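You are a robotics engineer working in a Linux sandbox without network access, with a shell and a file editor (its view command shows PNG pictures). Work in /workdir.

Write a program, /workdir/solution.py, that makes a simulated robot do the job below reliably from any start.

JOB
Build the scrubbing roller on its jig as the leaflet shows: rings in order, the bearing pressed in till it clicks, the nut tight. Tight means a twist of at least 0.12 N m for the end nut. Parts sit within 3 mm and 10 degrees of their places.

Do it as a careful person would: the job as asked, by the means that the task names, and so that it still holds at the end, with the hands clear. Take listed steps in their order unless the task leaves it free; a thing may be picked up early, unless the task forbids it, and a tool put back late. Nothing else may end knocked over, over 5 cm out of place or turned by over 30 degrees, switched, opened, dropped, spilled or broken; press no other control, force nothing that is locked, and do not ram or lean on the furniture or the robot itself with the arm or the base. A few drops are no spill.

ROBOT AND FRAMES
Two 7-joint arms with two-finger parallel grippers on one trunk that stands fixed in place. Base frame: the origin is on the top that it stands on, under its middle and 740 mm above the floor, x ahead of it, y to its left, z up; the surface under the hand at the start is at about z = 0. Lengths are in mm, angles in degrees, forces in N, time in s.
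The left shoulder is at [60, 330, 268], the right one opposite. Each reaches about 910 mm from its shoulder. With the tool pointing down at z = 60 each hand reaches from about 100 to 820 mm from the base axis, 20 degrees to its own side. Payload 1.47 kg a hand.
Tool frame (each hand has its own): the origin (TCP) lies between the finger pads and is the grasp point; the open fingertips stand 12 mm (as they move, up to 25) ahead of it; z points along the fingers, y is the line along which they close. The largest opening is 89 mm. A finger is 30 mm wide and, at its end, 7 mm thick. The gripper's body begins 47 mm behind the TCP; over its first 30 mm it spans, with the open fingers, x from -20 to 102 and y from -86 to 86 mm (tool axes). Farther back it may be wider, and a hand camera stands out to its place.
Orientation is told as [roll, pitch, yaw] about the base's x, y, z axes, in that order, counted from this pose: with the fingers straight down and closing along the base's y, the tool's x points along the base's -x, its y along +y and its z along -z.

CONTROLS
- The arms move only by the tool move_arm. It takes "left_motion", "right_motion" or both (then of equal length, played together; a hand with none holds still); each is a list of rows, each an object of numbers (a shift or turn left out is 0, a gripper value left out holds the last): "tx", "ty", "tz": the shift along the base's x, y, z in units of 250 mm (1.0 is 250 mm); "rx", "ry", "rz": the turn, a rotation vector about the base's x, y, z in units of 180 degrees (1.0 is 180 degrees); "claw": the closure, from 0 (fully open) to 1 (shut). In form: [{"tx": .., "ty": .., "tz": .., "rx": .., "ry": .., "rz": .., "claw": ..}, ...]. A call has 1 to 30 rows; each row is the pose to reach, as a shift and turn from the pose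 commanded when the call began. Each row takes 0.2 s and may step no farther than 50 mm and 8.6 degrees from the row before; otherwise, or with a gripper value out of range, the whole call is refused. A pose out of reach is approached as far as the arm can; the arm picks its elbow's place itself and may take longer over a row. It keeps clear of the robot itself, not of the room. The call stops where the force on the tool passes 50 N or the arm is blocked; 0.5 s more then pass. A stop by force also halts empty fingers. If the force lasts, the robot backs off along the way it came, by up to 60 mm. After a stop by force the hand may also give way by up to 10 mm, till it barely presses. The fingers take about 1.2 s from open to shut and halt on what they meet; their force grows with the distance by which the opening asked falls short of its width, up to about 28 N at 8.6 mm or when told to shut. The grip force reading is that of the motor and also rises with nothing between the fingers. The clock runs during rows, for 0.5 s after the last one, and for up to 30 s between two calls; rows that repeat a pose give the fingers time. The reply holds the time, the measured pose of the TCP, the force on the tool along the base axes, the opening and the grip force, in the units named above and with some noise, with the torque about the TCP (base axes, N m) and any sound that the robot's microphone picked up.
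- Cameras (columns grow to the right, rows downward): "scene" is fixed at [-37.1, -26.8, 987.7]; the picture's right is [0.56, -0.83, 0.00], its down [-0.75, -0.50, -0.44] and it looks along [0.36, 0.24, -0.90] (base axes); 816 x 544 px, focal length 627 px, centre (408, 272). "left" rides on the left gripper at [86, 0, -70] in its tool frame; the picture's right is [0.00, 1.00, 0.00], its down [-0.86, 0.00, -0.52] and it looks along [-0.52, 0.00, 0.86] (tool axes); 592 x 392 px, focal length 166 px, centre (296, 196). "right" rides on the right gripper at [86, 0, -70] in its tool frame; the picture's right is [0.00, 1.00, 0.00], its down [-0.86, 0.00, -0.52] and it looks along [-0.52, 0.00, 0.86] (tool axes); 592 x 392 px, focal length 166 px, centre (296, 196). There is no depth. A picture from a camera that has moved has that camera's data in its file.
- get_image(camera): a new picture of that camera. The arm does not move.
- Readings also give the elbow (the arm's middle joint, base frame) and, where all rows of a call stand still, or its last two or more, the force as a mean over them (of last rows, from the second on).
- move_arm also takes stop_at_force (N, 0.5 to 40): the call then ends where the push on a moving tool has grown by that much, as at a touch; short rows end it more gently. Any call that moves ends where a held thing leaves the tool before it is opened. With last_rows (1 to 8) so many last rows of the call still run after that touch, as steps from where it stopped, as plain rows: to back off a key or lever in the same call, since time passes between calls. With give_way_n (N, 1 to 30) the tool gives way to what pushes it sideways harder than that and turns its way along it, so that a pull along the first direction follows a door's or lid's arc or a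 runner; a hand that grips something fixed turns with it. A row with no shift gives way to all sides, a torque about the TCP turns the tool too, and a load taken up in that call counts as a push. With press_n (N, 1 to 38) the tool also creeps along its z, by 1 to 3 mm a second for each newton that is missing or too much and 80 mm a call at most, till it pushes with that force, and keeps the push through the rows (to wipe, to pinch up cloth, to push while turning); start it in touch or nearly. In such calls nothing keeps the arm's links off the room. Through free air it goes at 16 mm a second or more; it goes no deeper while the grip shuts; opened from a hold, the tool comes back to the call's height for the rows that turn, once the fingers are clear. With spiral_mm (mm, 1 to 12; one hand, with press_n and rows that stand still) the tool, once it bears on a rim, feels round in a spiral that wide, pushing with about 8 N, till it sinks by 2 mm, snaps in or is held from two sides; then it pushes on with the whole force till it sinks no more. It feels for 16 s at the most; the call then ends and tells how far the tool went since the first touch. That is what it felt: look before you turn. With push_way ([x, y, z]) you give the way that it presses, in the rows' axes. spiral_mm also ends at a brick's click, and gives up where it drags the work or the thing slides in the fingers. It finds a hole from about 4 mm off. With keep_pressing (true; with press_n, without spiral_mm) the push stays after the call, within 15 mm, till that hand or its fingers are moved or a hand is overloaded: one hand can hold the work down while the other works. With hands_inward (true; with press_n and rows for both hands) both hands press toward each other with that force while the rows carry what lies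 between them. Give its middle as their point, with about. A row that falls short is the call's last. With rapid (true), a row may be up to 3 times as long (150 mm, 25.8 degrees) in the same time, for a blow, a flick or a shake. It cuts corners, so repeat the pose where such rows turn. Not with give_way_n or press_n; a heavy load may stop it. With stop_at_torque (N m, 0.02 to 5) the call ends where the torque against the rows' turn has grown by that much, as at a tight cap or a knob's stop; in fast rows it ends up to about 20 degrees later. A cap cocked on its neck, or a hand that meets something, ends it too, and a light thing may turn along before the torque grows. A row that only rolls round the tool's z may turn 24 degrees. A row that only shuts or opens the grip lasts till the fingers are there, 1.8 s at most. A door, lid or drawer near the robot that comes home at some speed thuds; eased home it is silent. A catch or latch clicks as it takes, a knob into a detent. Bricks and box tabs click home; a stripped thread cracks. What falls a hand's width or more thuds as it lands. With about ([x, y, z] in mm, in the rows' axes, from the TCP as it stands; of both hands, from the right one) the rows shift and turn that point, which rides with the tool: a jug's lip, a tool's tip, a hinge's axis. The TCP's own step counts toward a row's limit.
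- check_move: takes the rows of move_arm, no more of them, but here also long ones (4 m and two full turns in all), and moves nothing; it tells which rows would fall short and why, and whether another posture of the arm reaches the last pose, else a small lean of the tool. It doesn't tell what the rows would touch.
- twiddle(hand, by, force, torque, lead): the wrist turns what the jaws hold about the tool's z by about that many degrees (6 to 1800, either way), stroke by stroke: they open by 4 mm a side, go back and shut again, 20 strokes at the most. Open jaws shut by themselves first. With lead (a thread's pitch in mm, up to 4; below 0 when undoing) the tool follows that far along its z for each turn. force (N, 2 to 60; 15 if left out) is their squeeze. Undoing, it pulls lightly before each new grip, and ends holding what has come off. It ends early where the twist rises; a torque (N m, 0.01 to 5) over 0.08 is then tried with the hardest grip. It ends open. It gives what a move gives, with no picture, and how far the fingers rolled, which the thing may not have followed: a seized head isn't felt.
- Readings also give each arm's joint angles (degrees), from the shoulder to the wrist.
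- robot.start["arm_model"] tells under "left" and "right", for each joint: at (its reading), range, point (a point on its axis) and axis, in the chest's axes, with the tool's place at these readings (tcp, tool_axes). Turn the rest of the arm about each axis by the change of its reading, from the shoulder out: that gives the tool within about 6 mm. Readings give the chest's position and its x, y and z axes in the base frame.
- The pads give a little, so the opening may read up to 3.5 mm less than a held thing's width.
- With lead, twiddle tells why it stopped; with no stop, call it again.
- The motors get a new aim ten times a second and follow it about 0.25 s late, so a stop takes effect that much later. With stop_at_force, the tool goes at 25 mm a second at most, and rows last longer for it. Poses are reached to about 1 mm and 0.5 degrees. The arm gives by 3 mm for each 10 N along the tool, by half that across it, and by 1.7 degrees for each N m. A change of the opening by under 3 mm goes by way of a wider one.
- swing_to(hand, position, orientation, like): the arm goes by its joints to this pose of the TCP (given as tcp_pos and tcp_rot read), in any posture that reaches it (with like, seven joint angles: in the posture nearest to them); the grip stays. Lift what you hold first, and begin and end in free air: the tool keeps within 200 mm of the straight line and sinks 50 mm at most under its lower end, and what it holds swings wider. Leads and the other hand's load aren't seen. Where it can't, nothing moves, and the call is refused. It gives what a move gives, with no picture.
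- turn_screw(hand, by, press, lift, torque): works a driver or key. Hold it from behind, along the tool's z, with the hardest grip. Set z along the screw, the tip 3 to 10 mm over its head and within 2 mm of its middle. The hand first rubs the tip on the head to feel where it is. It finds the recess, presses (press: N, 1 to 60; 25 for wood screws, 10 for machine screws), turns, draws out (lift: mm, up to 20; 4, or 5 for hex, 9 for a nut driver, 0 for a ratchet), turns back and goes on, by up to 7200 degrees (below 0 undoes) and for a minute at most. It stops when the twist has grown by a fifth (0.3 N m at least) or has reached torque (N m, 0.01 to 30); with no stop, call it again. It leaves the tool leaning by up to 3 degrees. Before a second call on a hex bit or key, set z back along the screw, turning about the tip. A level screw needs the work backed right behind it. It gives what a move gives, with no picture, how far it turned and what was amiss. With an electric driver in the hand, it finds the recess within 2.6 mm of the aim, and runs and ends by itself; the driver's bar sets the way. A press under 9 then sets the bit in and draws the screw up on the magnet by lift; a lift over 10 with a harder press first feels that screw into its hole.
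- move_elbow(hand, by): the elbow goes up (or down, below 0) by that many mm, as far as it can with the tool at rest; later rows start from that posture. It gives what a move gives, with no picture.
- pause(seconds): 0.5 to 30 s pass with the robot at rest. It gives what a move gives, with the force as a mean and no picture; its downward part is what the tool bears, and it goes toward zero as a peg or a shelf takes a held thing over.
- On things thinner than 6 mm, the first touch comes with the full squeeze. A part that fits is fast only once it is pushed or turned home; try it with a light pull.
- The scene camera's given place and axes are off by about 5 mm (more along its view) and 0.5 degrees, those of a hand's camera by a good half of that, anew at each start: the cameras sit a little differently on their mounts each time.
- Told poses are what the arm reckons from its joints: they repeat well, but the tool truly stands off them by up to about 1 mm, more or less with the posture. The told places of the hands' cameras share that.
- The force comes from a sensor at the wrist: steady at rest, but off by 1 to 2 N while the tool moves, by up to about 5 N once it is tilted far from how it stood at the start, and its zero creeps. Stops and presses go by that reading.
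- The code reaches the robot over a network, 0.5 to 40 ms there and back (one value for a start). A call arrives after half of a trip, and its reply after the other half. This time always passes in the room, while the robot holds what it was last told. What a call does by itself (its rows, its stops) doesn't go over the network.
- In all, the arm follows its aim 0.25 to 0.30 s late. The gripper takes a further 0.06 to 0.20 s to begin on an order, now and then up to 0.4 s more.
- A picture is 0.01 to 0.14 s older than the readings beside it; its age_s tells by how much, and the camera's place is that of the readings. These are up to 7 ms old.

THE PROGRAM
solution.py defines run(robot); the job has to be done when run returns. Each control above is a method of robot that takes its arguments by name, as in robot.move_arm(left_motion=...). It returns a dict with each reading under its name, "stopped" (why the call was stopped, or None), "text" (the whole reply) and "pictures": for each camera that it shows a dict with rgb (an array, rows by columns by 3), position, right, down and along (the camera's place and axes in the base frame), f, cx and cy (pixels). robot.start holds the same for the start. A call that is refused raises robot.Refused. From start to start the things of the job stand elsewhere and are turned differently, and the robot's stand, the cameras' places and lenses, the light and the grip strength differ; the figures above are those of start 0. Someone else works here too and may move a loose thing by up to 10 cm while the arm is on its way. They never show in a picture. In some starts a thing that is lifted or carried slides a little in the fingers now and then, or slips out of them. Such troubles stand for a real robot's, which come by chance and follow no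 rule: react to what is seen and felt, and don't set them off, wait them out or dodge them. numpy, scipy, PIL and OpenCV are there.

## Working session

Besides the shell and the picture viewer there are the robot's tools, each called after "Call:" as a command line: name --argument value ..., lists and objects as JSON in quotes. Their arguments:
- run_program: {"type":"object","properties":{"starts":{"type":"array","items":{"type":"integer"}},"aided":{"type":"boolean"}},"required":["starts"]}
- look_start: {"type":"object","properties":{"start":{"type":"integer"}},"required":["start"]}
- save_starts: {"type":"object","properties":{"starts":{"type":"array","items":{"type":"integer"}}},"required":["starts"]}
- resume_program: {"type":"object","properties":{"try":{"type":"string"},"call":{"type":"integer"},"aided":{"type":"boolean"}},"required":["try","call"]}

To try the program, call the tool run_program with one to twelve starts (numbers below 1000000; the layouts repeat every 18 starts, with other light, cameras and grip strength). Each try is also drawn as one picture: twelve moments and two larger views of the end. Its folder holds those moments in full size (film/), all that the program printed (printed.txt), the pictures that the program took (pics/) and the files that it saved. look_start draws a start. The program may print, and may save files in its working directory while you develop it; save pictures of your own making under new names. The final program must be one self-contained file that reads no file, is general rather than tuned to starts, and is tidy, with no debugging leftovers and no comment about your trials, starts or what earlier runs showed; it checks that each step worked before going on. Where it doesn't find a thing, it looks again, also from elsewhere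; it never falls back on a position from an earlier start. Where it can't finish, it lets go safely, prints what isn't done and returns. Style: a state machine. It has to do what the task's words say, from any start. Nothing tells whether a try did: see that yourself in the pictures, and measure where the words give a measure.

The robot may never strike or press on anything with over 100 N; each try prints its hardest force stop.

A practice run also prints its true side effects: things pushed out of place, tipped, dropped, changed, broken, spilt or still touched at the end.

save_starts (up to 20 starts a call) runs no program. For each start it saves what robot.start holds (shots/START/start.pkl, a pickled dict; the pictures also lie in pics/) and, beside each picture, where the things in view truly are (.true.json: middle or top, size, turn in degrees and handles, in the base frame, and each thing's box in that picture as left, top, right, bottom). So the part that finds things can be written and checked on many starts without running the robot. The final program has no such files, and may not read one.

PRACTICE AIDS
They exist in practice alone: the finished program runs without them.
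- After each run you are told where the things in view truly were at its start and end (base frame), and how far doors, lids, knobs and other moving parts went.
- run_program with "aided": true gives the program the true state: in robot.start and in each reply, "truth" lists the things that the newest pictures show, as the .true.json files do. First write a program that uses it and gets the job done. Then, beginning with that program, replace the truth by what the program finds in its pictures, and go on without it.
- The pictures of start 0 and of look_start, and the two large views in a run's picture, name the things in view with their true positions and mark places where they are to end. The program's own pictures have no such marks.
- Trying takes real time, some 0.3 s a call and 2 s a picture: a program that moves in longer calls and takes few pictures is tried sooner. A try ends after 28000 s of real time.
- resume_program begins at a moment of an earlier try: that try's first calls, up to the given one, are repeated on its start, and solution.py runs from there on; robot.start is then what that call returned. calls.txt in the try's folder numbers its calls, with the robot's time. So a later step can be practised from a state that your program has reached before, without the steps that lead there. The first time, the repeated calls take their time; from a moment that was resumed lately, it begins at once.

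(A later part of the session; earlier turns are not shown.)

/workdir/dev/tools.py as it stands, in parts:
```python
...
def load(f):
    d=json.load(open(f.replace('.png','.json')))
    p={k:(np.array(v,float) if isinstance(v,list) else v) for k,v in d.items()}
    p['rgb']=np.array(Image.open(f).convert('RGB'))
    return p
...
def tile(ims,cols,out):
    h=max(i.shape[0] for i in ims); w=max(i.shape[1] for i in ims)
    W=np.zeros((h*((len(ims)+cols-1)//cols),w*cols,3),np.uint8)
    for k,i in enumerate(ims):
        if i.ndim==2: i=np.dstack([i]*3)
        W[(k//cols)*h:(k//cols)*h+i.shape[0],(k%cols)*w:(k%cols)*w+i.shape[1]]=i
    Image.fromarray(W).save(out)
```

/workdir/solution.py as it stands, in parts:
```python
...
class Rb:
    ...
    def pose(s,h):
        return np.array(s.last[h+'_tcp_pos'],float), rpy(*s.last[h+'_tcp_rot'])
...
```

View /workdir/v/a.png

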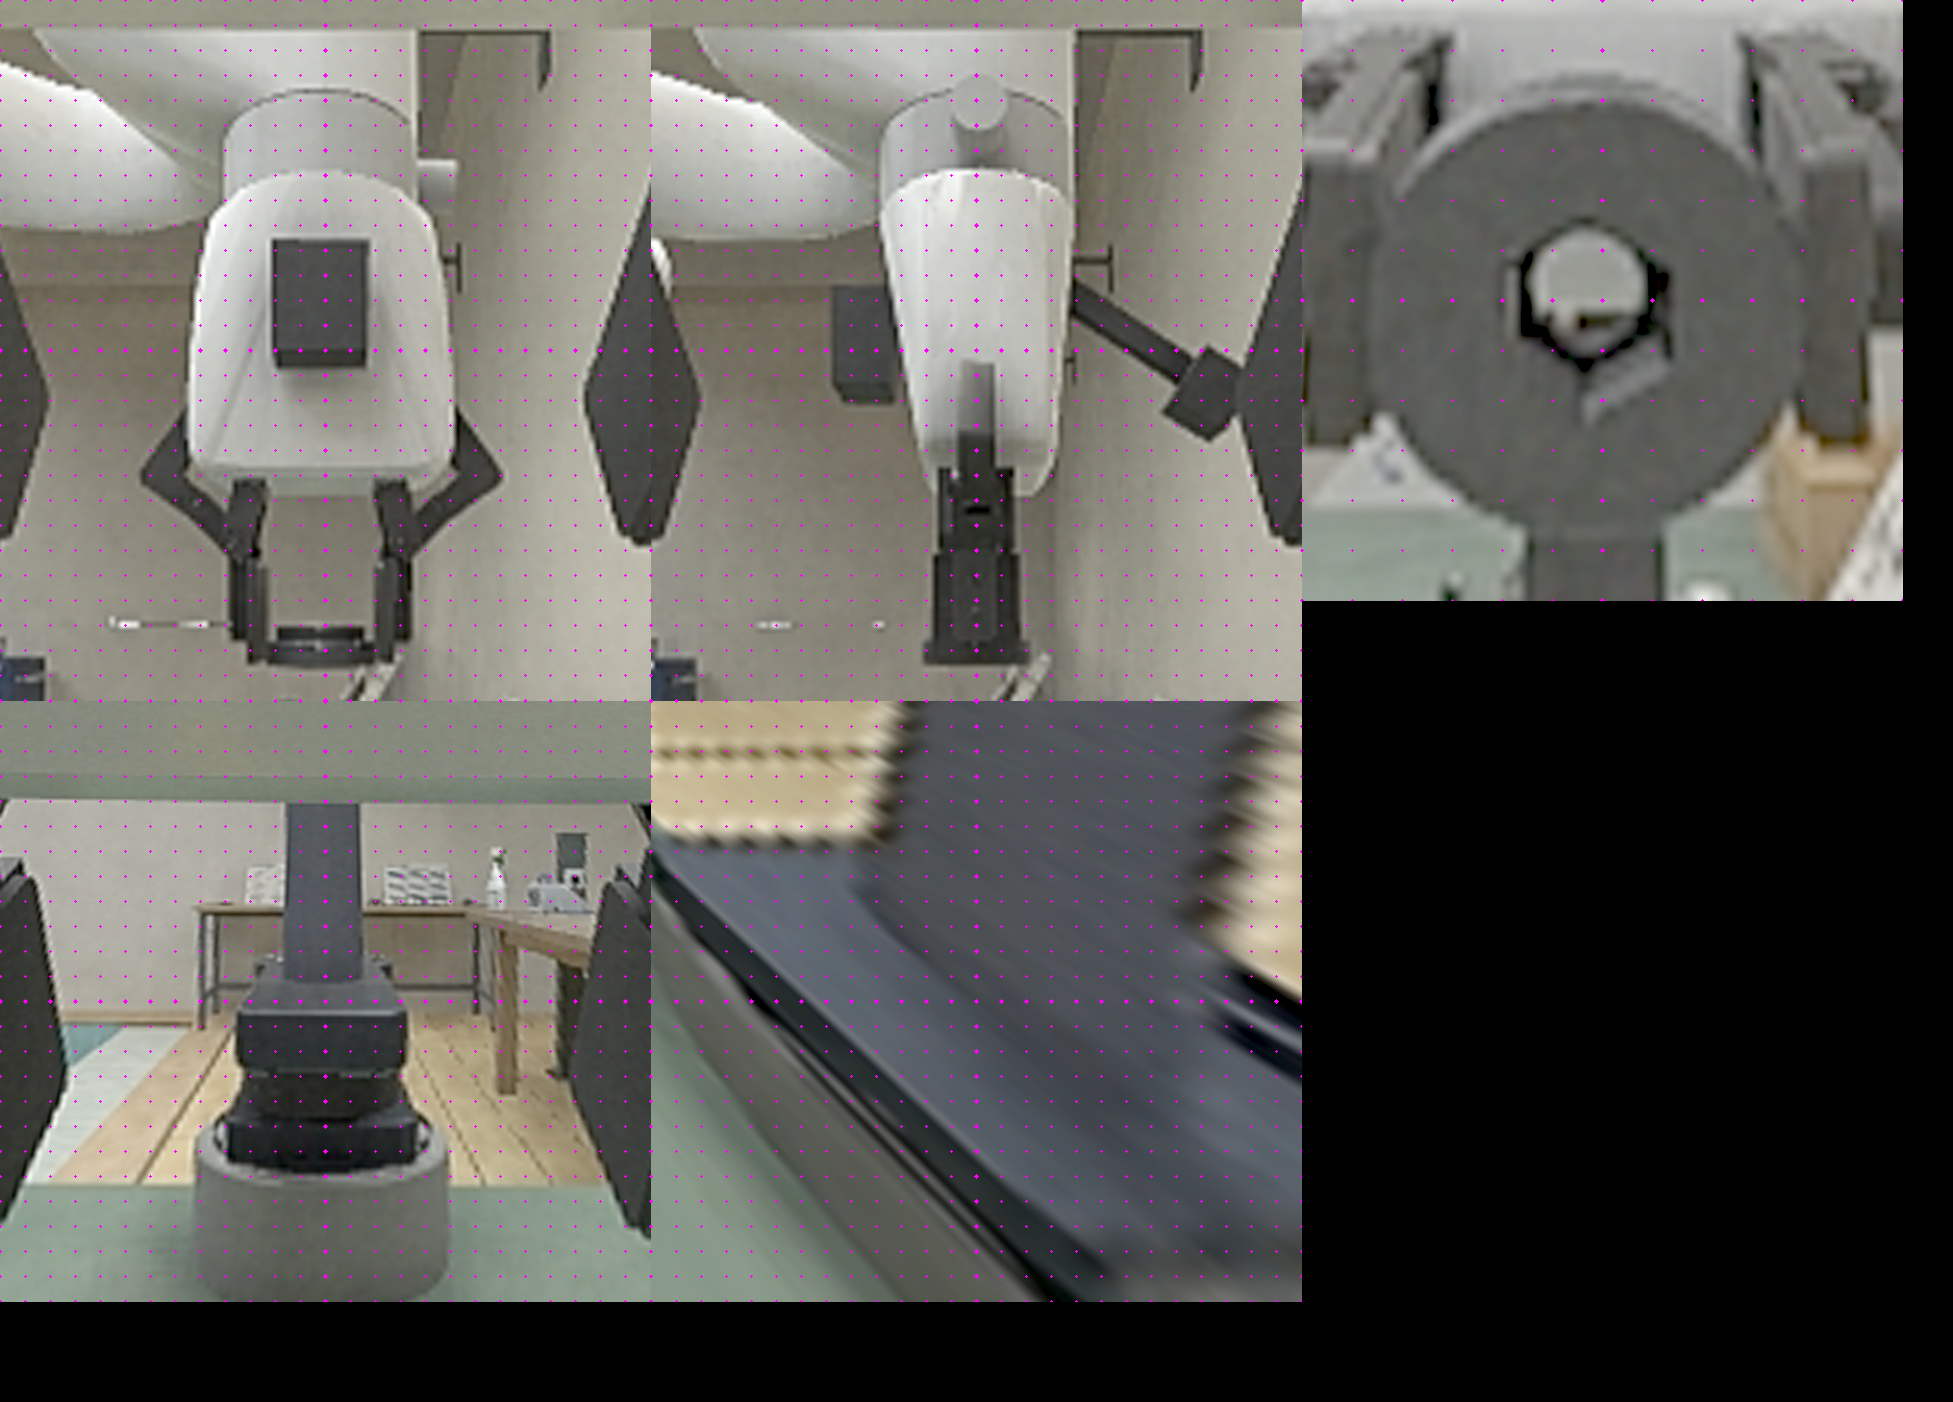

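```bash
cd /workdir; cat > dev/m0.py <<'E'
import math, time
from typing import NamedTuple
import numpy as np, cv2
from scipy.spatial.transform import Rotation
TOOL_DOWN = np.diag([-1.0, 1.0, -1.0])
def wrap(a, period=360.0): return (a + period / 2) % period - period / 2
class Pose(NamedTuple):
    x: float
    y: float
    z: float
    yaw: float
    lean: float = 0.0
    @property
    def xyz(self): return np.array([self.x, self.y, self.z])
    @property
    def axes(self): return Rotation.from_euler("yz", [-self.lean, self.yaw], degrees=True).as_matrix() @ TOOL_DOWN
    def at(self, **k): return self._replace(**k)
class Arm:
    def __init__(self, robot, side):
        self.robot, self.side = robot, side
        self.sign = 1 if side == "left" else -1
        self.shoulder = np.array([60.0, 330.0 * self.sign])
        self.reply = robot.start
        self.resync()
    def read(self, n): return self.reply[f"{self.side}_{n}"]
    def measured(self):
        return np.array(self.read("tcp_pos"), float), Rotation.from_euler("xyz", self.read("tcp_rot"), degrees=True).as_matrix() @ TOOL_DOWN
    def bearing(self, x, y): return math.degrees(math.atan2(y - self.shoulder[1], x - self.shoulder[0]))
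    def resync(self):
        xyz, axes = self.measured()
        self.aim_xyz, self.aim_axes = xyz, axes
        _, pitch, yaw = self.read("tcp_rot")
        near = self.bearing(*xyz[:2]) - 180 + self.sign * self.read("joint angles")[6]
        self.pose = Pose(*xyz, near + wrap(yaw - near), -pitch)
    def between(self, a, b, step=45.0, turn=8.0):
        ra, rb = (math.hypot(p.x - self.shoulder[0], p.y - self.shoulder[1]) for p in (a, b))
        ba, bb = self.bearing(a.x, a.y), self.bearing(b.x, b.y)
        length = math.sqrt((rb - ra) ** 2 + (max(ra, rb) * math.radians(bb - ba)) ** 2 + (b.z - a.z) ** 2)
        n = max(1, math.ceil(max(length / step, math.hypot(b.yaw - a.yaw, b.lean - a.lean) / turn)))
        out = []
        for t in np.arange(1, n + 1) / n:
            r, az = ra + t * (rb - ra), math.radians(ba + t * (bb - ba))
            out.append(Pose(self.shoulder[0] + r * math.cos(az), self.shoulder[1] + r * math.sin(az), a.z + t * (b.z - a.z), a.yaw + t * (b.yaw - a.yaw), a.lean + t * (b.lean - a.lean)))
        return out
    def route(self, goals, step=45.0, turn=8.0):
        path, last = [], self.pose
        for g in goals:
            path += self.between(last, g, step, turn); last = g
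        return path
    def rows(self, path):
        rows = []
        for p in path:
            s = (p.xyz - self.aim_xyz) / 250
            t = Rotation.from_matrix(p.axes @ self.aim_axes.T).as_rotvec() / math.pi
            rows.append(dict(zip(("tx", "ty", "tz", "rx", "ry", "rz"), map(float, (*s, *t)))))
        return rows
    def check(self, *goals):
        for step in (150, 250, 400):
            path = self.route(goals, step, step * 0.3)
            if len(path) <= 30: break
        return self.robot.check_move(**{self.side + "_motion": self.rows(path)})["text"]
    def can(self, *goals): return "every row is in reach" in self.check(*goals)
    def play(self, path, gap=None, **opt):
        for i in range(0, len(path), 20):
            part = path[i:i + 20]
            rows = self.rows(part)
            if gap is not None: rows[0]["claw"] = float(np.clip(1 - gap / 88.8, 0, 1))
            self.reply = self.robot.move_arm(**{self.side + "_motion": rows}, **opt)
            xyz, axes = self.measured(); goal = part[-1]
            ok = not self.reply["stopped"] and np.linalg.norm(xyz - goal.xyz) < 3.5 and Rotation.from_matrix(axes @ goal.axes.T).magnitude() < 0.04
            if not ok:
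                self.resync(); self.log(goal); return False
            self.pose, self.aim_xyz, self.aim_axes = goal, goal.xyz, goal.axes
        self.log(goal)
        return True
    def log(self, goal=None):
        r = self.reply
        extra = [l for l in r['text'].split('\n') if not l.startswith(('left', 'right', 'chest', 'time_s'))]
        print(f"  {r['time_s']:.1f} {self.side[0]}", '' if goal is None else np.round(goal, 1).tolist(), '->', self.read('tcp_pos'), self.read('tcp_rot'), 'F', self.read('ft_force'), 'T', self.read('wrist_torque'), 'gap', self.read('finger_gap'), self.read('grasp_force'), extra or '')
    def move(self, *goals, step=45.0, turn=8.0, **opt): return self.play(self.route(goals, step, turn), **opt)
    def grip(self, gap):
        self.reply = self.robot.move_arm(**{self.side + "_motion": [{"claw": float(np.clip(1 - gap / 88.8, 0, 1))}]}); self.log()
        return self.read("finger_gap")
    def polar(self, r, az, z, rel=-180):
        return Pose(self.shoulder[0] + r * math.cos(math.radians(az)), self.shoulder[1] + r * math.sin(math.radians(az)), z, az + rel)
    def park(self):
        return self.move(self.pose.at(z=max(self.pose.z, 300)), self.polar(330, 70 * self.sign, 330))
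    def pic(self): return self.robot.get_image(camera=self.side)
def tr(rep, name): return [t for t in rep['truth'] if t['name'] == name]
def show(rep, *names):
    for n in names:
        for t in tr(rep, n): print('   TRUTH', t['name'], t['centre'], t['yaw'], t['tilt'], t['foot_top_z'])
E
cat > dev/e7.py <<'E'
def run(robot):
    L,R=Arm(robot,'left'),Arm(robot,'right')
    things=[dict(t) for t in robot.start['truth']]
    L.park(); R.park()
    sc=robot.get_image(camera='scene')
    J=(350,200)
    cur=[None]
    def pick(name,z,w,sym=60):
        ts=[t for t in things if t['name']==name and not t.get('used')]
        t=ts[0]; t['used']=1; x,y=t['centre'][:2]
        a=L if y>150 else R
        if cur[0] is not a and cur[0]: cur[0].park()
        cur[0]=a
        az=a.bearing(x,y)
        # camera points away from the jig
        away=math.degrees(math.atan2(y-J[1],x-J[0]))+180
        if x>440: away=0+np.sign(J[1]-y)*50
        yaw=away+wrap(t['yaw']-away,sym)
        yaw=az-180+wrap(yaw-(az-180))
        if abs(yaw-az+180)>160: yaw-=60*np.sign(yaw-az+180)
        P=Pose(x,y,z,yaw)
        print(name,P,a.check(P.at(z=260),P))
        a.move(P.at(z=260),gap=w+20); 
        if z<100: a.move(P.at(z=60)); a.pic()
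        a.move(P); a.grip(w-12 if name!='roller core' else 0); a.pic()
        a.move(P.at(z=260))
        y0=a.bearing(*J)-180
        return a,Pose(*J,260,y0+wrap(30-y0,60))
    a,Q=pick('roller core',155,14)
    a.move(Q,Q.at(z=195)); a.move(Q.at(z=160),step=3,stop_at_force=5); a.grip(50); a.move(Q); show(a.pic(),'roller core')
    top=34
    for n in 'WBYBBYBW':
        name={'W':'climbing ring','B':'blue brush ring','Y':'yellow brush ring'}[n]
        a,Q=pick(name,23,57)
        a.move(Q); a.pic(); a.move(Q.at(z=230)); a.move(Q.at(z=max(159,top+24)),step=5,stop_at_force=5)
        a.grip(80); a.move(Q); show(a.pic(),name)
        top+=16 if n=='W' else 18
    a,Q=pick('end disc',24,43,sym=20)
    a.move(Q); show(a.pic(),'end disc')
E
cat dev/m0.py dev/e7.py > solution.py
cat > /tmp/a.py <<'E'
import sys; sys.path.insert(0,'dev')
from tools import *
ims=[]
g={0:(350,200),1:(350,200),2:(350,100),3:(300,50),4:(350,50),5:(300,50),6:(350,200),7:(350,200),8:(350,50),9:(350,-200),10:(350,200),11:(350,-300),12:(350,200),13:(350,-200),14:(300,50),15:(350,100),16:(350,100),17:(350,150)}
for s in range(18):
    ims.append(top(load(f'shots/{s}/pics/000_scene.png'),[*g[s],14],90,0.66,10))
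tile(ims,6,'v/a.png')
E
python3 /tmp/a.py
```

```text
(no output)
```

View /workdir/v/a.png

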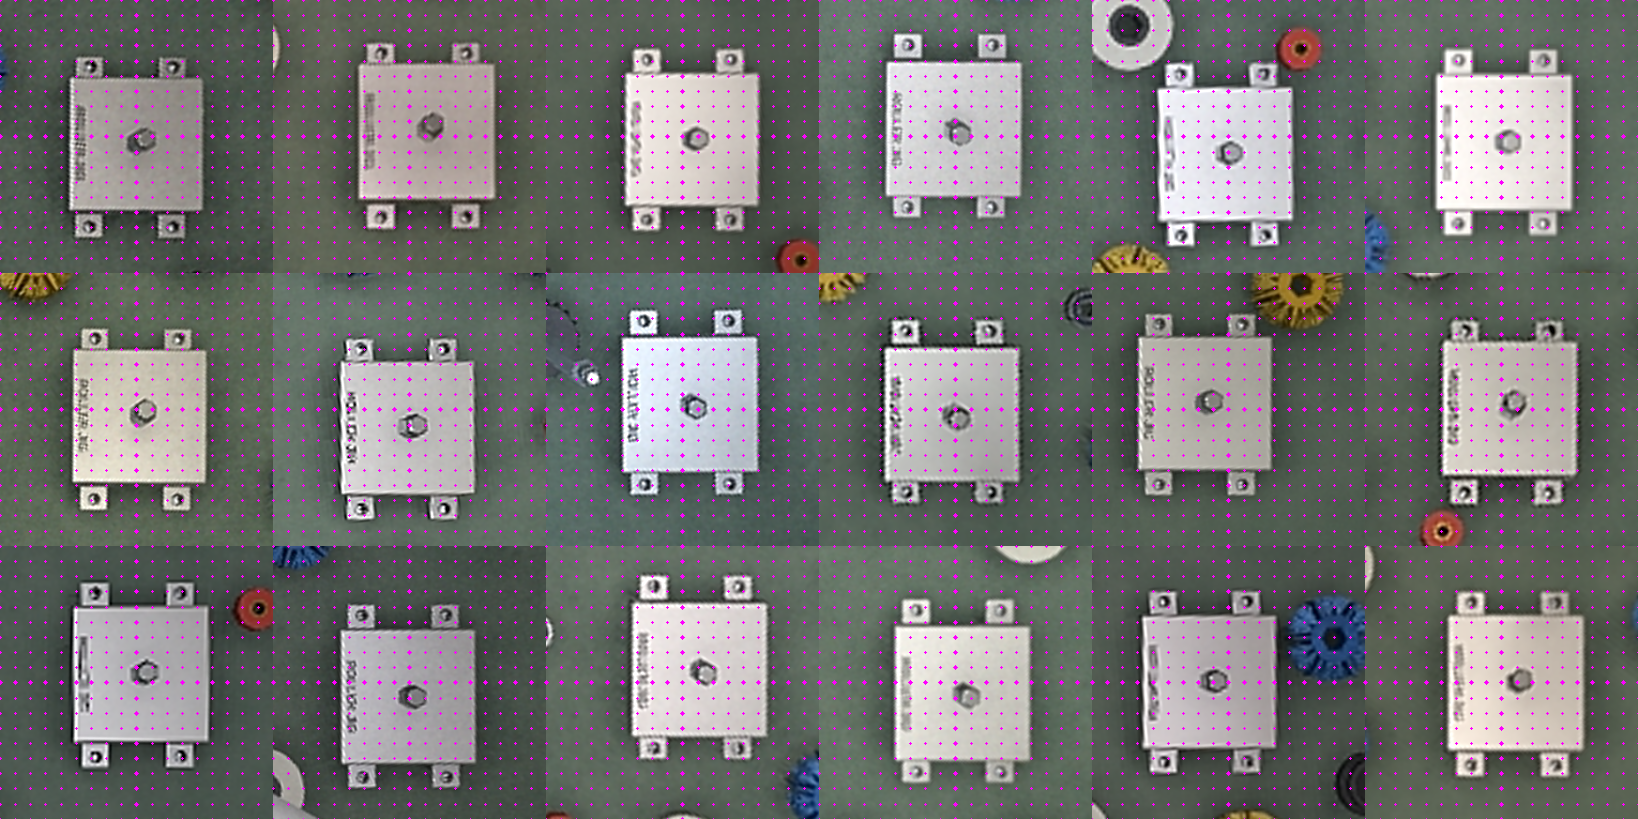

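Call:
run_program --starts '[7]' --aided true

```text
start 7: the program ran to its end; ended at 247 s after 160 calls; force stops 1, the hardest at 53 N; side effects: roller disc is still touched; picture: runs/008_start7/film.png
truly, at the start (base frame, mm): roller core middle [334.0, 84.0, 94.0], turned 120.0 degrees; climbing ring middle [249.0, 466.0, 8.0], turned 149.0 degrees; blue brush ring middle [491.0, -92.0, 9.0], turned 99.0 degrees; yellow brush ring middle [227.0, 48.0, 9.0], turned -94.0 degrees; blue brush ring middle [452.0, 330.0, 9.0], turned 67.0 degrees; blue brush ring middle [321.0, 331.0, 9.0], turned 81.0 degrees; yellow brush ring middle [355.0, -32.0, 9.0], turned -99.0 degrees; blue brush ring middle [349.0, 430.0, 9.0], turned -160.0 degrees; climbing ring middle [355.0, -135.0, 8.0], turned -79.0 degrees; end disc middle [448.0, 71.0, 8.0], turned -119.0 degrees; roller bearing middle [358.0, 563.0, 4.0], turned -108.0 degrees; end nut middle [459.0, 201.0, 8.0], turned -74.0 degrees; roller leaflet middle [620.0, 220.0, 133.0], turned -90.0 degrees; carton of skimmer baskets middle [655.0, -200.0, 70.0], turned -94.0 degrees
truly, at the end (base frame, mm): roller core middle [350.0, 200.0, 108.0], turned -90.0 degrees; climbing ring middle [213.0, 504.0, 8.0], turned 149.0 degrees; blue brush ring middle [350.0, 200.0, 43.0], turned -90.0 degrees; yellow brush ring middle [350.0, 200.0, 61.0], turned 149.0 degrees; blue brush ring middle [350.0, 200.0, 79.0], turned -91.0 degrees; blue brush ring middle [350.0, 200.0, 97.0], turned -29.0 degrees; yellow brush ring middle [350.0, 200.0, 115.0], turned 91.0 degrees; blue brush ring middle [350.0, 430.0, 9.0], turned -160.0 degrees; climbing ring middle [350.0, 200.0, 132.0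], turned 90.0 degrees; end disc middle [351.0, 200.0, 243.0], turned 170.0 degrees; roller bearing middle [358.0, 563.0, 4.0], turned -108.0 degrees; end nut middle [459.0, 201.0, 8.0], turned -74.0 degrees; roller leaflet middle [620.0, 220.0, 133.0], turned -90.0 degrees; valve rotor middle [290.0, 890.0, 50.0], turned -60.0 degrees
.1, 0.1] T [0.0, 0.02, 0.01] gap 57.1 23.9 ['stops so far: 1, the hardest at 53 N']
  224.4 r [355.0, -135.0, 260.0, -259.0, 0.0] -> [355.5, -135.7, 258.9] [0.2, -0.2, 100.6] F [0.3, 0.1, -0.5] T [0.0, 0.05, 0.02] gap 57.1 23.3 ['stops so far: 1, the hardest at 53 N']
  229.9 r [350.0, 200.0, 260.0, -90.0, 0.0] -> [350.3, 199.8, 259.5] [0.0, -0.5, -90.1] F [0.1, 0.0, 0.1] T [0.01, 0.02, 0.01] gap 57.1 23.4 ['stops so far: 1, the hardest at 53 N']
  230.7 r [350.0, 200.0, 230.0, -90.0, 0.0] -> [351.6, 199.5, 230.4] [-0.1, -0.3, -90.2] F [0.3, 0.1, 0.3] T [0.01, 0.03, 0.01] gap 57.1 23.9 ['stops so far: 1, the hardest at 53 N']
  233.4 r [350.0, 200.0, 182.0, -90.0, 0.0] -> [350.9, 199.3, 181.4] [-0.1, -0.4, -90.2] F [0.0, 0.5, -0.4] T [-0.03, 0.03, 0.0] gap 57.1 24.2 ['stops so far: 1, the hardest at 53 N']
  234.6 r  -> [350.9, 199.3, 181.4] [-0.1, -0.4, -90.2] F [0.3, 0.2, -0.2] T [-0.03, 0.04, 0.01] gap 80.0 0.0 ['stops so far: 1, the hardest at 53 N']
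  235.5 r [350.0, 200.0, 260.0, -90.0, 0.0] -> [350.3, 199.5, 259.2] [0.0, -0.4, -90.2] F [0.4, 0.6, -0.6] T [-0.09, 0.06, 0.01] gap 80.0 0.1 ['stops so far: 1, the hardest at 53 N']
   TRUTH climbing ring [213.0, 504.0, 8.0] 149.0 0 [0.0, 16.0]
   TRUTH climbing ring [350.0, 200.0, 132.0] 90.0 0 [124.0, 140.0]
end disc Pose(x=448.0, y=71.0, z=24, yaw=np.float64(-19.00000000000003), lean=0.0) every row is in reach
  238.1 r [448.0, 71.0, 260.0, -19.0, 0.0] -> [449.0, 70.3, 259.3] [0.1, -0.2, -19.3] F [0.2, 0.5, -0.1] T [-0.07, 0.02, 0.01] gap 63.2 0.1 ['stops so far: 1, the hardest at 53 N']
  240.4 r [448.0, 71.0, 60.0, -19.0, 0.0] -> [447.9, 70.2, 60.2] [0.1, -0.2, -19.3] F [0.4, 0.3, -0.2] T [-0.03, 0.06, 0.01] gap 63.2 0.0 ['stops so far: 1, the hardest at 53 N']
  241.3 r [448.0, 71.0, 24.0, -19.0, 0.0] -> [448.1, 70.6, 24.3] [0.1, -0.1, -19.3] F [0.5, 0.2, -0.4] T [-0.03, 0.06, 0.01] gap 63.2 0.0 ['stops so far: 1, the hardest at 53 N']
  242.7 r  -> [447.8, 70.9, 24.3] [0.1, -0.1, -19.3] F [0.1, 0.4, 0.1] T [-0.06, 0.03, 0.01] gap 44.3 23.9 ['stops so far: 1, the hardest at 53 N']
  244.6 r [448.0, 71.0, 260.0, -19.0, 0.0] -> [448.1, 71.0, 260.0] [0.1, -0.2, -19.3] F [0.0, 0.5, -0.4] T [-0.07, 0.0, 0.01] gap 44.3 24.1 ['stops so far: 1, the hardest at 53 N']
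  247.0 r [350.0, 200.0, 260.0, -90.0, 0.0] -> [350.6, 199.6, 259.2] [-0.1, -0.5, -90.4] F [0.3, 0.0, -0.1] T [0.0, 0.04, 0.0] gap 44.3 24.0 ['stops so far: 1, the hardest at 53 N']
   TRUTH end disc [351.0, 200.0, 243.0] 170.0 0 [235.0, 252.0]
```

```bash
cd /workdir; sed -e "s/\['stops so far[^]]*\]//" runs/008_start7/printed.txt | cut -c1-260 | sed -n '1,32p;85,106p'
```

```text
  7.9 l [172.9, 640.1, 330.0, -110.0, 0.0] -> [172.5, 639.9, 330.3] [0.2, 0.1, -110.0] F [0.0, 0.0, 0.1] T [0.0, 0.0, -0.01] gap 88.8 0.1 
  15.6 r [172.9, -640.1, 330.0, -250.0, 0.0] -> [172.7, -639.5, 329.8] [0.0, 0.1, 110.0] F [0.1, 0.2, 0.0] T [-0.02, 0.0, 0.0] gap 88.8 0.0 
roller core Pose(x=334.0, y=84.0, z=155, yaw=np.float64(-240.0), lean=0.0) every row is in reach
  22.1 r [334.0, 84.0, 260.0, -240.0, 0.0] -> [333.5, 84.8, 259.9] [0.2, 0.1, 119.8] F [0.0, 0.1, -0.1] T [-0.01, -0.01, 0.0] gap 34.0 0.0 
  23.4 r [334.0, 84.0, 155.0, -240.0, 0.0] -> [333.7, 84.3, 154.5] [0.3, 0.0, 119.8] F [-0.1, 0.0, -0.2] T [0.0, -0.02, 0.0] gap 34.0 0.0 
  24.7 r  -> [333.7, 84.4, 154.5] [0.2, 0.0, 119.8] F [0.2, 0.1, -0.1] T [0.01, -0.03, 0.0] gap 14.1 24.1 
  26.0 r [334.0, 84.0, 260.0, -240.0, 0.0] -> [333.3, 83.6, 259.7] [0.1, -0.1, 119.8] F [0.0, 0.0, -0.8] T [0.01, 0.0, 0.0] gap 14.1 24.1 
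  31.3 r [350.0, 200.0, 195.0, -90.0, 0.0] -> [349.5, 200.4, 195.6] [0.0, 0.1, -89.9] F [0.3, 0.1, -0.6] T [-0.01, 0.04, -0.02] gap 14.1 24.1 
  34.2 r [350.0, 200.0, 160.0, -90.0, 0.0] -> [350.0, 200.6, 169.0] [0.0, 0.1, -89.9] F [0.1, -0.1, 0.2] T [-0.01, 0.0, 0.0] gap 14.1 24.2 ["stopped in row 12 (right hand): the force on the tool changed by as much as was asked; the commanded pose now lies on t
  35.6 r  -> [349.9, 200.7, 168.9] [0.0, 0.1, -89.9] F [0.2, 0.1, 0.0] T [-0.01, 0.02, 0.0] gap 50.4 0.1 
  36.7 r [350.0, 200.0, 260.0, -90.0, 0.0] -> [349.5, 199.5, 259.8] [0.0, 0.1, -89.9] F [-0.1, -0.3, -0.7] T [0.04, -0.03, 0.01] gap 50.0 0.1 
   TRUTH roller core [350.0, 200.0, 108.0] -90.0 0 [14.0, 202.0]
  44.5 r [172.9, -640.1, 330.0, -250.0, 0.0] -> [172.7, -640.7, 329.4] [-0.1, -0.1, 109.7] F [0.1, 0.2, -0.2] T [-0.03, 0.02, 0.0] gap 50.4 0.0 
climbing ring Pose(x=249.0, y=466.0, z=23, yaw=-90.99999999999997, lean=0.0) every row is in reach
  46.2 l [249.0, 466.0, 260.0, -91.0, 0.0] -> [248.6, 465.6, 260.4] [0.2, 0.1, -91.2] F [0.0, 0.0, -0.2] T [-0.02, -0.01, 0.0] gap 76.9 0.1 
  47.9 l [249.0, 466.0, 60.0, -91.0, 0.0] -> [248.0, 465.5, 61.0] [0.1, -0.2, -91.3] F [0.1, 0.2, -0.3] T [-0.04, 0.02, 0.0] gap 76.9 0.1 
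  48.7 l [249.0, 466.0, 23.0, -91.0, 0.0] -> [246.6, 465.8, 28.5] [-1.1, 0.1, -91.0] F [-8.6, -3.6, 19.2] T [0.17, 0.86, 0.19] gap 81.9 10.8 
  50.1 l  -> [244.1, 467.0, 35.2] [-4.1, 1.0, -90.1] F [1.4, 0.7, 0.5] T [-0.09, 0.12, 0.01] gap 55.2 0.0 
  51.9 l [249.0, 466.0, 260.0, -91.0, 0.0] -> [244.6, 466.3, 265.1] [-1.9, 0.8, -90.2] F [0.2, 0.2, -0.2] T [-0.03, 0.03, 0.0] gap 61.5 0.0 
  55.4 l [350.0, 200.0, 260.0, -210.0, 0.0] -> [349.8, 199.5, 260.7] [-0.3, -0.2, 150.0] F [-0.2, 0.1, 0.0] T [-0.03, -0.02, -0.01] gap 61.5 0.0 
  56.2 l [350.0, 200.0, 230.0, -210.0, 0.0] -> [350.0, 199.9, 231.0] [-0.2, -0.2, 150.2] F [-0.3, 0.1, 0.0] T [-0.02, -0.04, 0.0] gap 61.5 0.2 
  59.7 l [350.0, 200.0, 159.0, -210.0, 0.0] -> [350.3, 199.9, 159.5] [-0.2, -0.2, 150.2] F [-0.2, 0.0, -0.1] T [-0.01, -0.03, 0.0] gap 61.5 0.0 
  60.9 l  -> [350.3, 200.0, 159.5] [-0.2, -0.2, 150.2] F [-0.1, 0.2, 0.0] T [-0.03, -0.02, 0.0] gap 79.6 0.1 
  62.0 l [350.0, 200.0, 260.0, -210.0, 0.0] -> [350.0, 200.6, 260.6] [-0.2, 0.0, 150.2] F [-0.2, 0.3, -0.2] T [-0.06, -0.04, -0.01] gap 79.6 0.1 
   TRUTH climbing ring [213.0, 504.0, 8.0] 149.0 0 [0.0, 16.0]
   TRUTH climbing ring [355.0, -135.0, 8.0] -79.0 0 [0.0, 16.0]
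  66.2 l [172.9, 640.1, 330.0, -110.0, 0.0] -> [174.2, 640.3, 330.6] [0.0, -0.4, -110.0] F [0.0, 0.1, -0.2] T [-0.02, 0.0, 0.0] gap 79.6 0.1 
blue brush ring Pose(x=491.0, y=-92.0, z=23, yaw=np.float64(-261.0), lean=0.0) every row is in reach
  70.8 r [491.0, -92.0, 260.0, -261.0, 0.0] -> [490.6, -92.6, 259.2] [0.0, 0.0, 99.0] F [0.0, 0.1, -0.2] T [0.0, -0.02, 0.01] gap 77.3 0.0 
  72.5 r [491.0, -92.0, 60.0, -261.0, 0.0] -> [491.0, -92.0, 59.3] [0.1, -0.1, 99.0] F [0.3, -0.4, 0.0] T [0.06, 0.04, -0.01] gap 77.3 0.0 
  73.3 r [491.0, -92.0, 23.0, -261.0, 0.0] -> [490.7, -92.2, 22.5] [0.0, -0.1, 99.1] F [0.2, 0.0, -0.6] T [0.01, 0.05, 0.01] gap 77.3 0.0 
  74.6 r  -> [490.5, -92.3, 22.4] [0.0, -0.1, 98.8] F [0.2, -0.1, 0.3] T [0.02, 0.02, -0.01] gap 56.1 23.8 
   TRUTH blue brush ring [350.0, 200.0, 97.0] -28.0 0 [88.0, 106.0]
   TRUTH blue brush ring [349.0, 430.0, 9.0] -160.0 0 [0.0, 18.0]
  160.9 l [172.9, 640.1, 330.0, -110.0, 0.0] -> [173.0, 641.0, 331.0] [-0.2, -0.1, -109.8] F [0.0, 0.3, -0.1] T [-0.03, 0.0, -0.01] gap 80.0 0.0 
yellow brush ring Pose(x=355.0, y=-32.0, z=23, yaw=-279.0, lean=0.0) every row is in reach
  166.0 r [355.0, -32.0, 260.0, -279.0, 0.0] -> [356.2, -33.4, 259.8] [0.2, 0.0, 80.9] F [0.1, 0.5, -0.2] T [-0.08, 0.01, 0.01] gap 77.3 0.0 
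  168.3 r [355.0, -32.0, 60.0, -279.0, 0.0] -> [354.8, -32.9, 60.3] [0.2, 0.0, 80.9] F [0.3, 0.4, -0.2] T [-0.05, 0.04, 0.01] gap 77.3 0.1 
  169.1 r [355.0, -32.0, 23.0, -279.0, 0.0] -> [354.9, -32.6, 22.9] [0.2, 0.1, 80.9] F [0.6, 0.3, -0.5] T [-0.04, 0.08, 0.0] gap 77.3 0.2 
  170.5 r  -> [355.1, -33.0, 22.8] [0.0, 0.0, 80.8] F [0.3, 0.4, 0.2] T [-0.03, 0.06, 0.0] gap 56.1 23.8 
  172.4 r [355.0, -32.0, 260.0, -279.0, 0.0] -> [355.0, -32.0, 259.8] [0.0, 0.0, 80.9] F [0.3, 0.0, -0.3] T [0.01, 0.03, 0.0] gap 56.1 24.3 
  178.3 r [350.0, 200.0, 260.0, -90.0, 0.0] -> [350.3, 199.8, 260.2] [0.1, -0.2, -90.4] F [0.5, 0.4, -0.1] T [-0.06, 0.07, 0.0] gap 56.1 23.5 
  179.3 r [350.0, 200.0, 230.0, -90.0, 0.0] -> [349.8, 199.1, 229.7] [0.0, -0.3, -90.5] F [0.0, 0.4, -0.4] T [-0.05, 0.0, 0.01] gap 56.1 23.9 
  182.8 r [350.0, 200.0, 159.0, -90.0, 0.0] -> [349.7, 199.9, 158.5] [0.0, -0.2, -90.5] F [0.6, 0.5, -0.2] T [-0.01, 0.07, 0.01] gap 56.1 23.8 
  184.2 r  -> [349.8, 199.9, 158.5] [0.1, -0.2, -90.2] F [0.2, 0.1, -0.1] T [-0.01, 0.03, 0.01] gap 80.0 0.0 
  185.3 r [350.0, 200.0, 260.0, -90.0, 0.0] -> [350.5, 199.0, 260.0] [0.1, -0.2, -90.3] F [0.0, 0.2, -0.4] T [-0.04, 0.0, 0.0] gap 80.0 0.0 
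   TRUTH yellow brush ring [350.0, 200.0, 61.0] 149.0 0 [52.0, 70.0]
   TRUTH yellow brush ring [350.0, 200.0, 115.0] 91.0 0 [106.0, 124.0]
  194.0 r [172.9, -640.1, 330.0, -250.0, 0.0] -> [173.8, -640.4, 329.7] [0.0, -0.3, 109.8] F [0.1, 0.1, -0.1] T [-0.02, 0.02, 0.01] gap 80.0 0.1 
blue brush ring Pose(x=349.0, y=430.0, z=23, yaw=-100.00000000000003, lean=0.0) every row is in reach
  196.0 l [349.0, 430.0, 260.0, -100.0, 0.0] -> [350.0, 429.7, 260.7] [-0.3, 0.2, -99.9] F [0.0, 0.2, 0.1] T [-0.04, -0.01, 0.0] gap 77.7 0.1 
  197.6 l [349.0, 430.0, 60.0, -100.0, 0.0] -> [348.7, 430.9, 60.2] [-0.3, -0.1, -99.8] F [0.0, 0.3, -0.6] T [-0.04, -0.01, 0.0] gap 77.7 0.1 
  198.4 l [349.0, 430.0, 23.0, -100.0, 0.0] -> [349.5, 430.8, 23.5] [-0.3, 0.0, -99.9] F [-0.4, 0.5, -0.1] T [-0.09, -0.09, -0.01] gap 77.7 0.1 
  199.7 l  -> [348.4, 430.5, 23.5] [-0.3, 0.0, -99.9] F [0.0, 0.2, 0.5] T [-0.05, 0.02, 0.01] gap 56.1 22.8 
```

```bash
cd /workdir; sed -e "s/'stops so far[^']*'//" runs/008_start7/printed.txt | cut -c1-330 | sed -n '106,116p'; tail -3 runs/008_start7/calls.txt; ls runs/008_start7/pics/*.png | tail -16
```

```text
  199.7 l  -> [348.4, 430.5, 23.5] [-0.3, 0.0, -99.9] F [0.0, 0.2, 0.5] T [-0.05, 0.02, 0.01] gap 56.1 22.8 []
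  201.5 l [349.0, 430.0, 260.0, -100.0, 0.0] -> [348.4, 430.5, 260.4] [-0.2, 0.0, -99.9] F [0.1, 0.3, 0.0] T [-0.05, 0.0, 0.01] gap 56.1 23.0 []
  203.0 l [350.0, 200.0, 260.0, -210.0, 0.0] -> [365.9, 374.5, 261.4] [-0.2, -0.2, -127.1] F [-0.2, 0.1, -0.2] T [-0.02, -0.04, 0.0] gap 45.6 0.1 ['heard: thud', , 'stopped in row 5 (left hand): the held thing left the tool; the commanded pose is now the measured one']
  205.8 l [350.0, 200.0, 230.0, -210.0, 0.0] -> [349.2, 200.1, 229.2] [-0.2, -0.2, 149.8] F [-0.3, -0.1, -0.3] T [0.0, -0.05, -0.01] gap 45.6 0.1 []
  209.2 l [350.0, 200.0, 164.0, -210.0, 0.0] -> [349.6, 200.5, 163.0] [0.0, -0.1, 149.8] F [0.1, 0.4, -0.1] T [-0.06, 0.0, 0.0] gap 45.6 0.1 []
  210.5 l  -> [349.9, 200.4, 163.9] [0.0, -0.1, 149.8] F [0.0, 0.4, 0.1] T [-0.05, -0.01, 0.0] gap 80.4 0.1 []
  211.7 l [350.0, 200.0, 260.0, -210.0, 0.0] -> [349.0, 200.7, 259.9] [0.0, 0.0, 149.8] F [0.1, 0.3, -0.5] T [-0.03, 0.01, 0.0] gap 80.4 0.0 []
   TRUTH blue brush ring [350.0, 200.0, 43.0] -90.0 0 [34.0, 52.0]
   TRUTH blue brush ring [350.0, 200.0, 79.0] -91.0 0 [70.0, 88.0]
   TRUTH blue brush ring [350.0, 200.0, 97.0] -29.0 0 [88.0, 106.0]
   TRUTH blue brush ring [350.0, 430.0, 9.0] -160.0 0 [0.0, 18.0]
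158 244.6 s move_arm
159 247.0 s move_arm
160 247.0 s get_image
runs/008_start7/pics/120_left.png
runs/008_start7/pics/126_right.png
runs/008_start7/pics/130_right.png
runs/008_start7/pics/134_right.png
runs/008_start7/pics/140_right.png
runs/008_start7/pics/147_left.png
runs/008_start7/pics/150_left.png
runs/008_start7/pics/153_left.png
runs/008_start7/pics/159_left.png
runs/008_start7/pics/165_right.png
runs/008_start7/pics/168_right.png
runs/008_start7/pics/172_right.png
runs/008_start7/pics/178_right.png
runs/008_start7/pics/182_right.png
runs/008_start7/pics/185_right.png
runs/008_start7/pics/189_right.png
```

```bash
cd /workdir; tail -14 runs/008_start7/calls.txt; sed -i "s/'chest', 'time_s'))\]/'chest', 'time_s', 'stops so'))]/" dev/m0.py
cat > dev/e8.py <<'E'
J=(350,200)
def pick(a,x,y,yaw,z,w,sq=12):
    P=Pose(x,y,z,yaw)
    a.move(P.at(z=260),gap=w+20); a.move(P.at(z=60)); a.pic()
    a.move(P); a.grip(w-sq); a.pic()
    a.move(P.at(z=260))
def run(robot):
    L,R=Arm(robot,'left'),Arm(robot,'right')
    R.park()
    Q=Pose(*J,260,-210)
    for (x,y,yaw,top) in ((350,430,-100,140),(213,504,-91,158)):
        pick(L,x,y,yaw,23,57)
        L.move(Q); L.move(Q.at(z=230)); L.move(Q.at(z=top+24),step=5,stop_at_force=5); L.grip(80); L.move(Q); show(L.pic(),'climbing ring')
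    L.park()
    Q=Pose(*J,260,-90)
    R.move(Q,gap=88)
    R.move(Pose(350,286,240,-90).at(y=200-86)); R.pic()
    R.move(Pose(350,286,200,-90).at(y=200-70)); R.pic()
    R.move(Q)
    P=Pose(448,71,60,-19)
    R.move(P.at(z=260),P); R.move(P.at(x=448+80*math.cos(math.radians(19)),y=71-80*math.sin(math.radians(19)),z=30).at(x=448+50,y=71-17)); R.pic()
    R.move(P)
    pick(R,448,71,-19,24,43)
    R.move(Q); show(R.pic(),'end disc')
E
cat dev/m0.py dev/e8.py > solution.py
```

```text
147 233.4 s move_arm
148 234.6 s move_arm
149 235.5 s move_arm
150 235.6 s get_image
151 235.6 s check_move
152 238.1 s move_arm
153 240.4 s move_arm
154 240.4 s get_image
155 241.3 s move_arm
156 242.7 s move_arm
157 242.7 s get_image
158 244.6 s move_arm
159 247.0 s move_arm
160 247.0 s get_image
```

Call:
resume_program --try "runs/008_start7" --call 149 --aided true

```text
start 7: the program ran to its end; ended at 309 s after 49 calls; force stops 1, the hardest at 53 N; side effects: roller disc is still touched; picture: runs/009_start7/film.png
truly, at the start (base frame, mm): roller core middle [334.0, 84.0, 94.0], turned 120.0 degrees; climbing ring middle [249.0, 466.0, 8.0], turned 149.0 degrees; blue brush ring middle [491.0, -92.0, 9.0], turned 99.0 degrees; yellow brush ring middle [227.0, 48.0, 9.0], turned -94.0 degrees; blue brush ring middle [452.0, 330.0, 9.0], turned 67.0 degrees; blue brush ring middle [321.0, 331.0, 9.0], turned 81.0 degrees; yellow brush ring middle [355.0, -32.0, 9.0], turned -99.0 degrees; blue brush ring middle [349.0, 430.0, 9.0], turned -160.0 degrees; climbing ring middle [355.0, -135.0, 8.0], turned -79.0 degrees; end disc middle [448.0, 71.0, 8.0], turned -119.0 degrees; roller bearing middle [358.0, 563.0, 4.0], turned -108.0 degrees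; end nut middle [459.0, 201.0, 8.0], turned -74.0 degrees; roller leaflet middle [620.0, 220.0, 133.0], turned -90.0 degrees; carton of skimmer baskets middle [655.0, -200.0, 70.0], turned -94.0 degrees
truly, at the end (base frame, mm): roller core middle [350.0, 200.0, 108.0], turned -90.0 degrees; climbing ring middle [350.0, 200.0, 166.0], turned 30.0 degrees; blue brush ring middle [350.0, 200.0, 43.0], turned -90.0 degrees; yellow brush ring middle [350.0, 200.0, 61.0], turned 149.0 degrees; blue brush ring middle [350.0, 200.0, 79.0], turned -91.0 degrees; blue brush ring middle [350.0, 200.0, 97.0], turned -29.0 degrees; yellow brush ring middle [350.0, 200.0, 115.0], turned 91.0 degrees; blue brush ring middle [350.0, 200.0, 149.0], turned 90.0 degrees; climbing ring middle [350.0, 200.0, 132.0], turned 90.0 degrees; end disc middle [351.0, 200.0, 244.0], turned 170.0 degrees; roller bearing middle [358.0, 563.0, 4.0], turned -108.0 degrees; end nut middle [459.0, 201.0, 8.0], turned -74.0 degrees; roller leaflet middle [620.0, 220.0, 133.0], turned -90.0 degrees; valve rotor middle [290.0, 890.0, 50.0], turned -60.0 degrees
 182.0, -210.0, 0.0] -> [350.0, 199.6, 181.8] [0.1, 0.1, 150.0] F [0.0, 0.3, -0.1] T [-0.03, -0.02, 0.01] gap 57.1 24.1 
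  278.4 l  -> [350.1, 199.6, 182.5] [0.1, 0.1, 150.0] F [0.1, 0.0, 0.2] T [0.0, 0.01, 0.0] gap 80.0 0.0 
  279.4 l [350.0, 200.0, 260.0, -210.0, 0.0] -> [349.7, 199.9, 259.9] [0.1, 0.3, 150.0] F [-0.1, 0.0, -0.1] T [0.01, -0.02, 0.0] gap 80.0 0.0 
   TRUTH climbing ring [350.0, 200.0, 166.0] 30.0 0 [158.0, 174.0]
   TRUTH climbing ring [350.0, 200.0, 132.0] 90.0 0 [124.0, 140.0]
  282.9 l [172.9, 640.1, 330.0, -110.0, 0.0] -> [172.5, 640.4, 329.9] [0.1, 0.0, -110.0] F [0.2, 0.4, -0.6] T [-0.04, 0.01, 0.0] gap 80.0 0.1 
  290.6 r [350.0, 200.0, 260.0, -90.0, 0.0] -> [350.5, 199.9, 260.5] [0.2, -0.1, -90.1] F [0.4, 0.3, 0.1] T [-0.04, 0.04, 0.0] gap 88.0 0.0 
  291.6 r [350.0, 114.0, 240.0, -90.0, 0.0] -> [349.9, 113.7, 240.7] [0.4, 0.2, -90.0] F [-0.1, 0.5, 0.3] T [-0.07, 0.0, 0.01] gap 88.0 0.1 
  292.5 r [350.0, 130.0, 200.0, -90.0, 0.0] -> [350.0, 130.0, 200.5] [0.2, 0.0, -90.1] F [0.2, 0.2, -0.1] T [-0.02, 0.02, 0.01] gap 88.0 0.1 
  293.8 r [350.0, 200.0, 260.0, -90.0, 0.0] -> [350.4, 200.1, 260.2] [0.1, 0.0, -90.0] F [0.1, 0.2, -0.1] T [-0.02, 0.01, 0.01] gap 88.0 0.1 
  297.2 r [448.0, 71.0, 60.0, -19.0, 0.0] -> [447.9, 71.8, 60.5] [-0.1, 0.2, -18.9] F [-0.3, 0.8, 0.2] T [-0.09, -0.04, 0.0] gap 88.0 0.0 
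  298.1 r [498.0, 54.0, 30.0, -19.0, 0.0] -> [498.5, 54.3, 30.3] [-0.1, 0.3, -18.8] F [0.2, 0.3, -0.2] T [-0.04, 0.04, 0.0] gap 88.0 0.0 
  299.1 r [448.0, 71.0, 60.0, -19.0, 0.0] -> [448.9, 70.5, 60.0] [0.0, 0.1, -19.0] F [0.2, 0.6, -0.4] T [-0.08, 0.05, 0.0] gap 88.0 0.1 
  300.7 r [448.0, 71.0, 260.0, -19.0, 0.0] -> [448.7, 70.4, 260.3] [0.0, 0.1, -19.0] F [0.4, -0.6, -0.5] T [0.07, 0.03, 0.0] gap 63.2 0.1 
  302.2 r [448.0, 71.0, 60.0, -19.0, 0.0] -> [447.4, 71.1, 59.9] [-0.1, 0.1, -18.9] F [0.1, 0.4, -0.3] T [-0.05, 0.04, 0.01] gap 63.2 0.1 
  303.2 r [448.0, 71.0, 24.0, -19.0, 0.0] -> [448.3, 71.4, 24.2] [-0.1, 0.1, -18.9] F [0.2, 0.3, -0.3] T [-0.04, 0.04, 0.02] gap 63.2 0.0 
  304.5 r  -> [448.3, 71.0, 24.4] [-0.1, 0.1, -18.9] F [0.1, 0.3, -0.1] T [-0.04, 0.01, 0.01] gap 44.3 23.8 
  306.3 r [448.0, 71.0, 260.0, -19.0, 0.0] -> [448.3, 70.4, 260.1] [-0.1, 0.1, -18.9] F [0.3, 0.3, -0.5] T [-0.03, 0.04, 0.01] gap 44.3 24.3 
  308.6 r [350.0, 200.0, 260.0, -90.0, 0.0] -> [350.4, 200.1, 260.4] [0.3, 0.0, -90.0] F [0.4, 0.1, -0.4] T [-0.02, 0.06, 0.02] gap 44.3 24.2 
   TRUTH end disc [351.0, 200.0, 244.0] 170.0 0 [236.0, 252.0]
```

```bash
cd /workdir; tail -2 runs/009_start7/calls.txt; ls runs/009_start7/pics/*.png | tail -9
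cat > dev/e9.py <<'E'
J=(350,200)
def run(robot):
    L,R=Arm(robot,'left'),Arm(robot,'right')
    Q=Pose(*J,260,-90)
    R.move(Q.at(z=232)); show(R.pic(),'end disc','roller core')
    R.move(Q.at(z=190),step=2,stop_at_force=4); show(R.pic(),'end disc','roller core')
    for i in range(8):
        p=R.pose
        R.move(p.at(yaw=p.yaw+8),turn=2,press_n=4,stop_at_torque=0.15); R.resync(); show(R.pic(),'end disc','roller core')
E
cat dev/m0.py dev/e9.py > solution.py
```

```text
197 308.6 s move_arm
198 308.7 s get_image
runs/009_start7/pics/198_left.png
runs/009_start7/pics/201_left.png
runs/009_start7/pics/209_left.png
runs/009_start7/pics/215_right.png
runs/009_start7/pics/217_right.png
runs/009_start7/pics/221_right.png
runs/009_start7/pics/225_right.png
runs/009_start7/pics/228_right.png
runs/009_start7/pics/232_right.png
```

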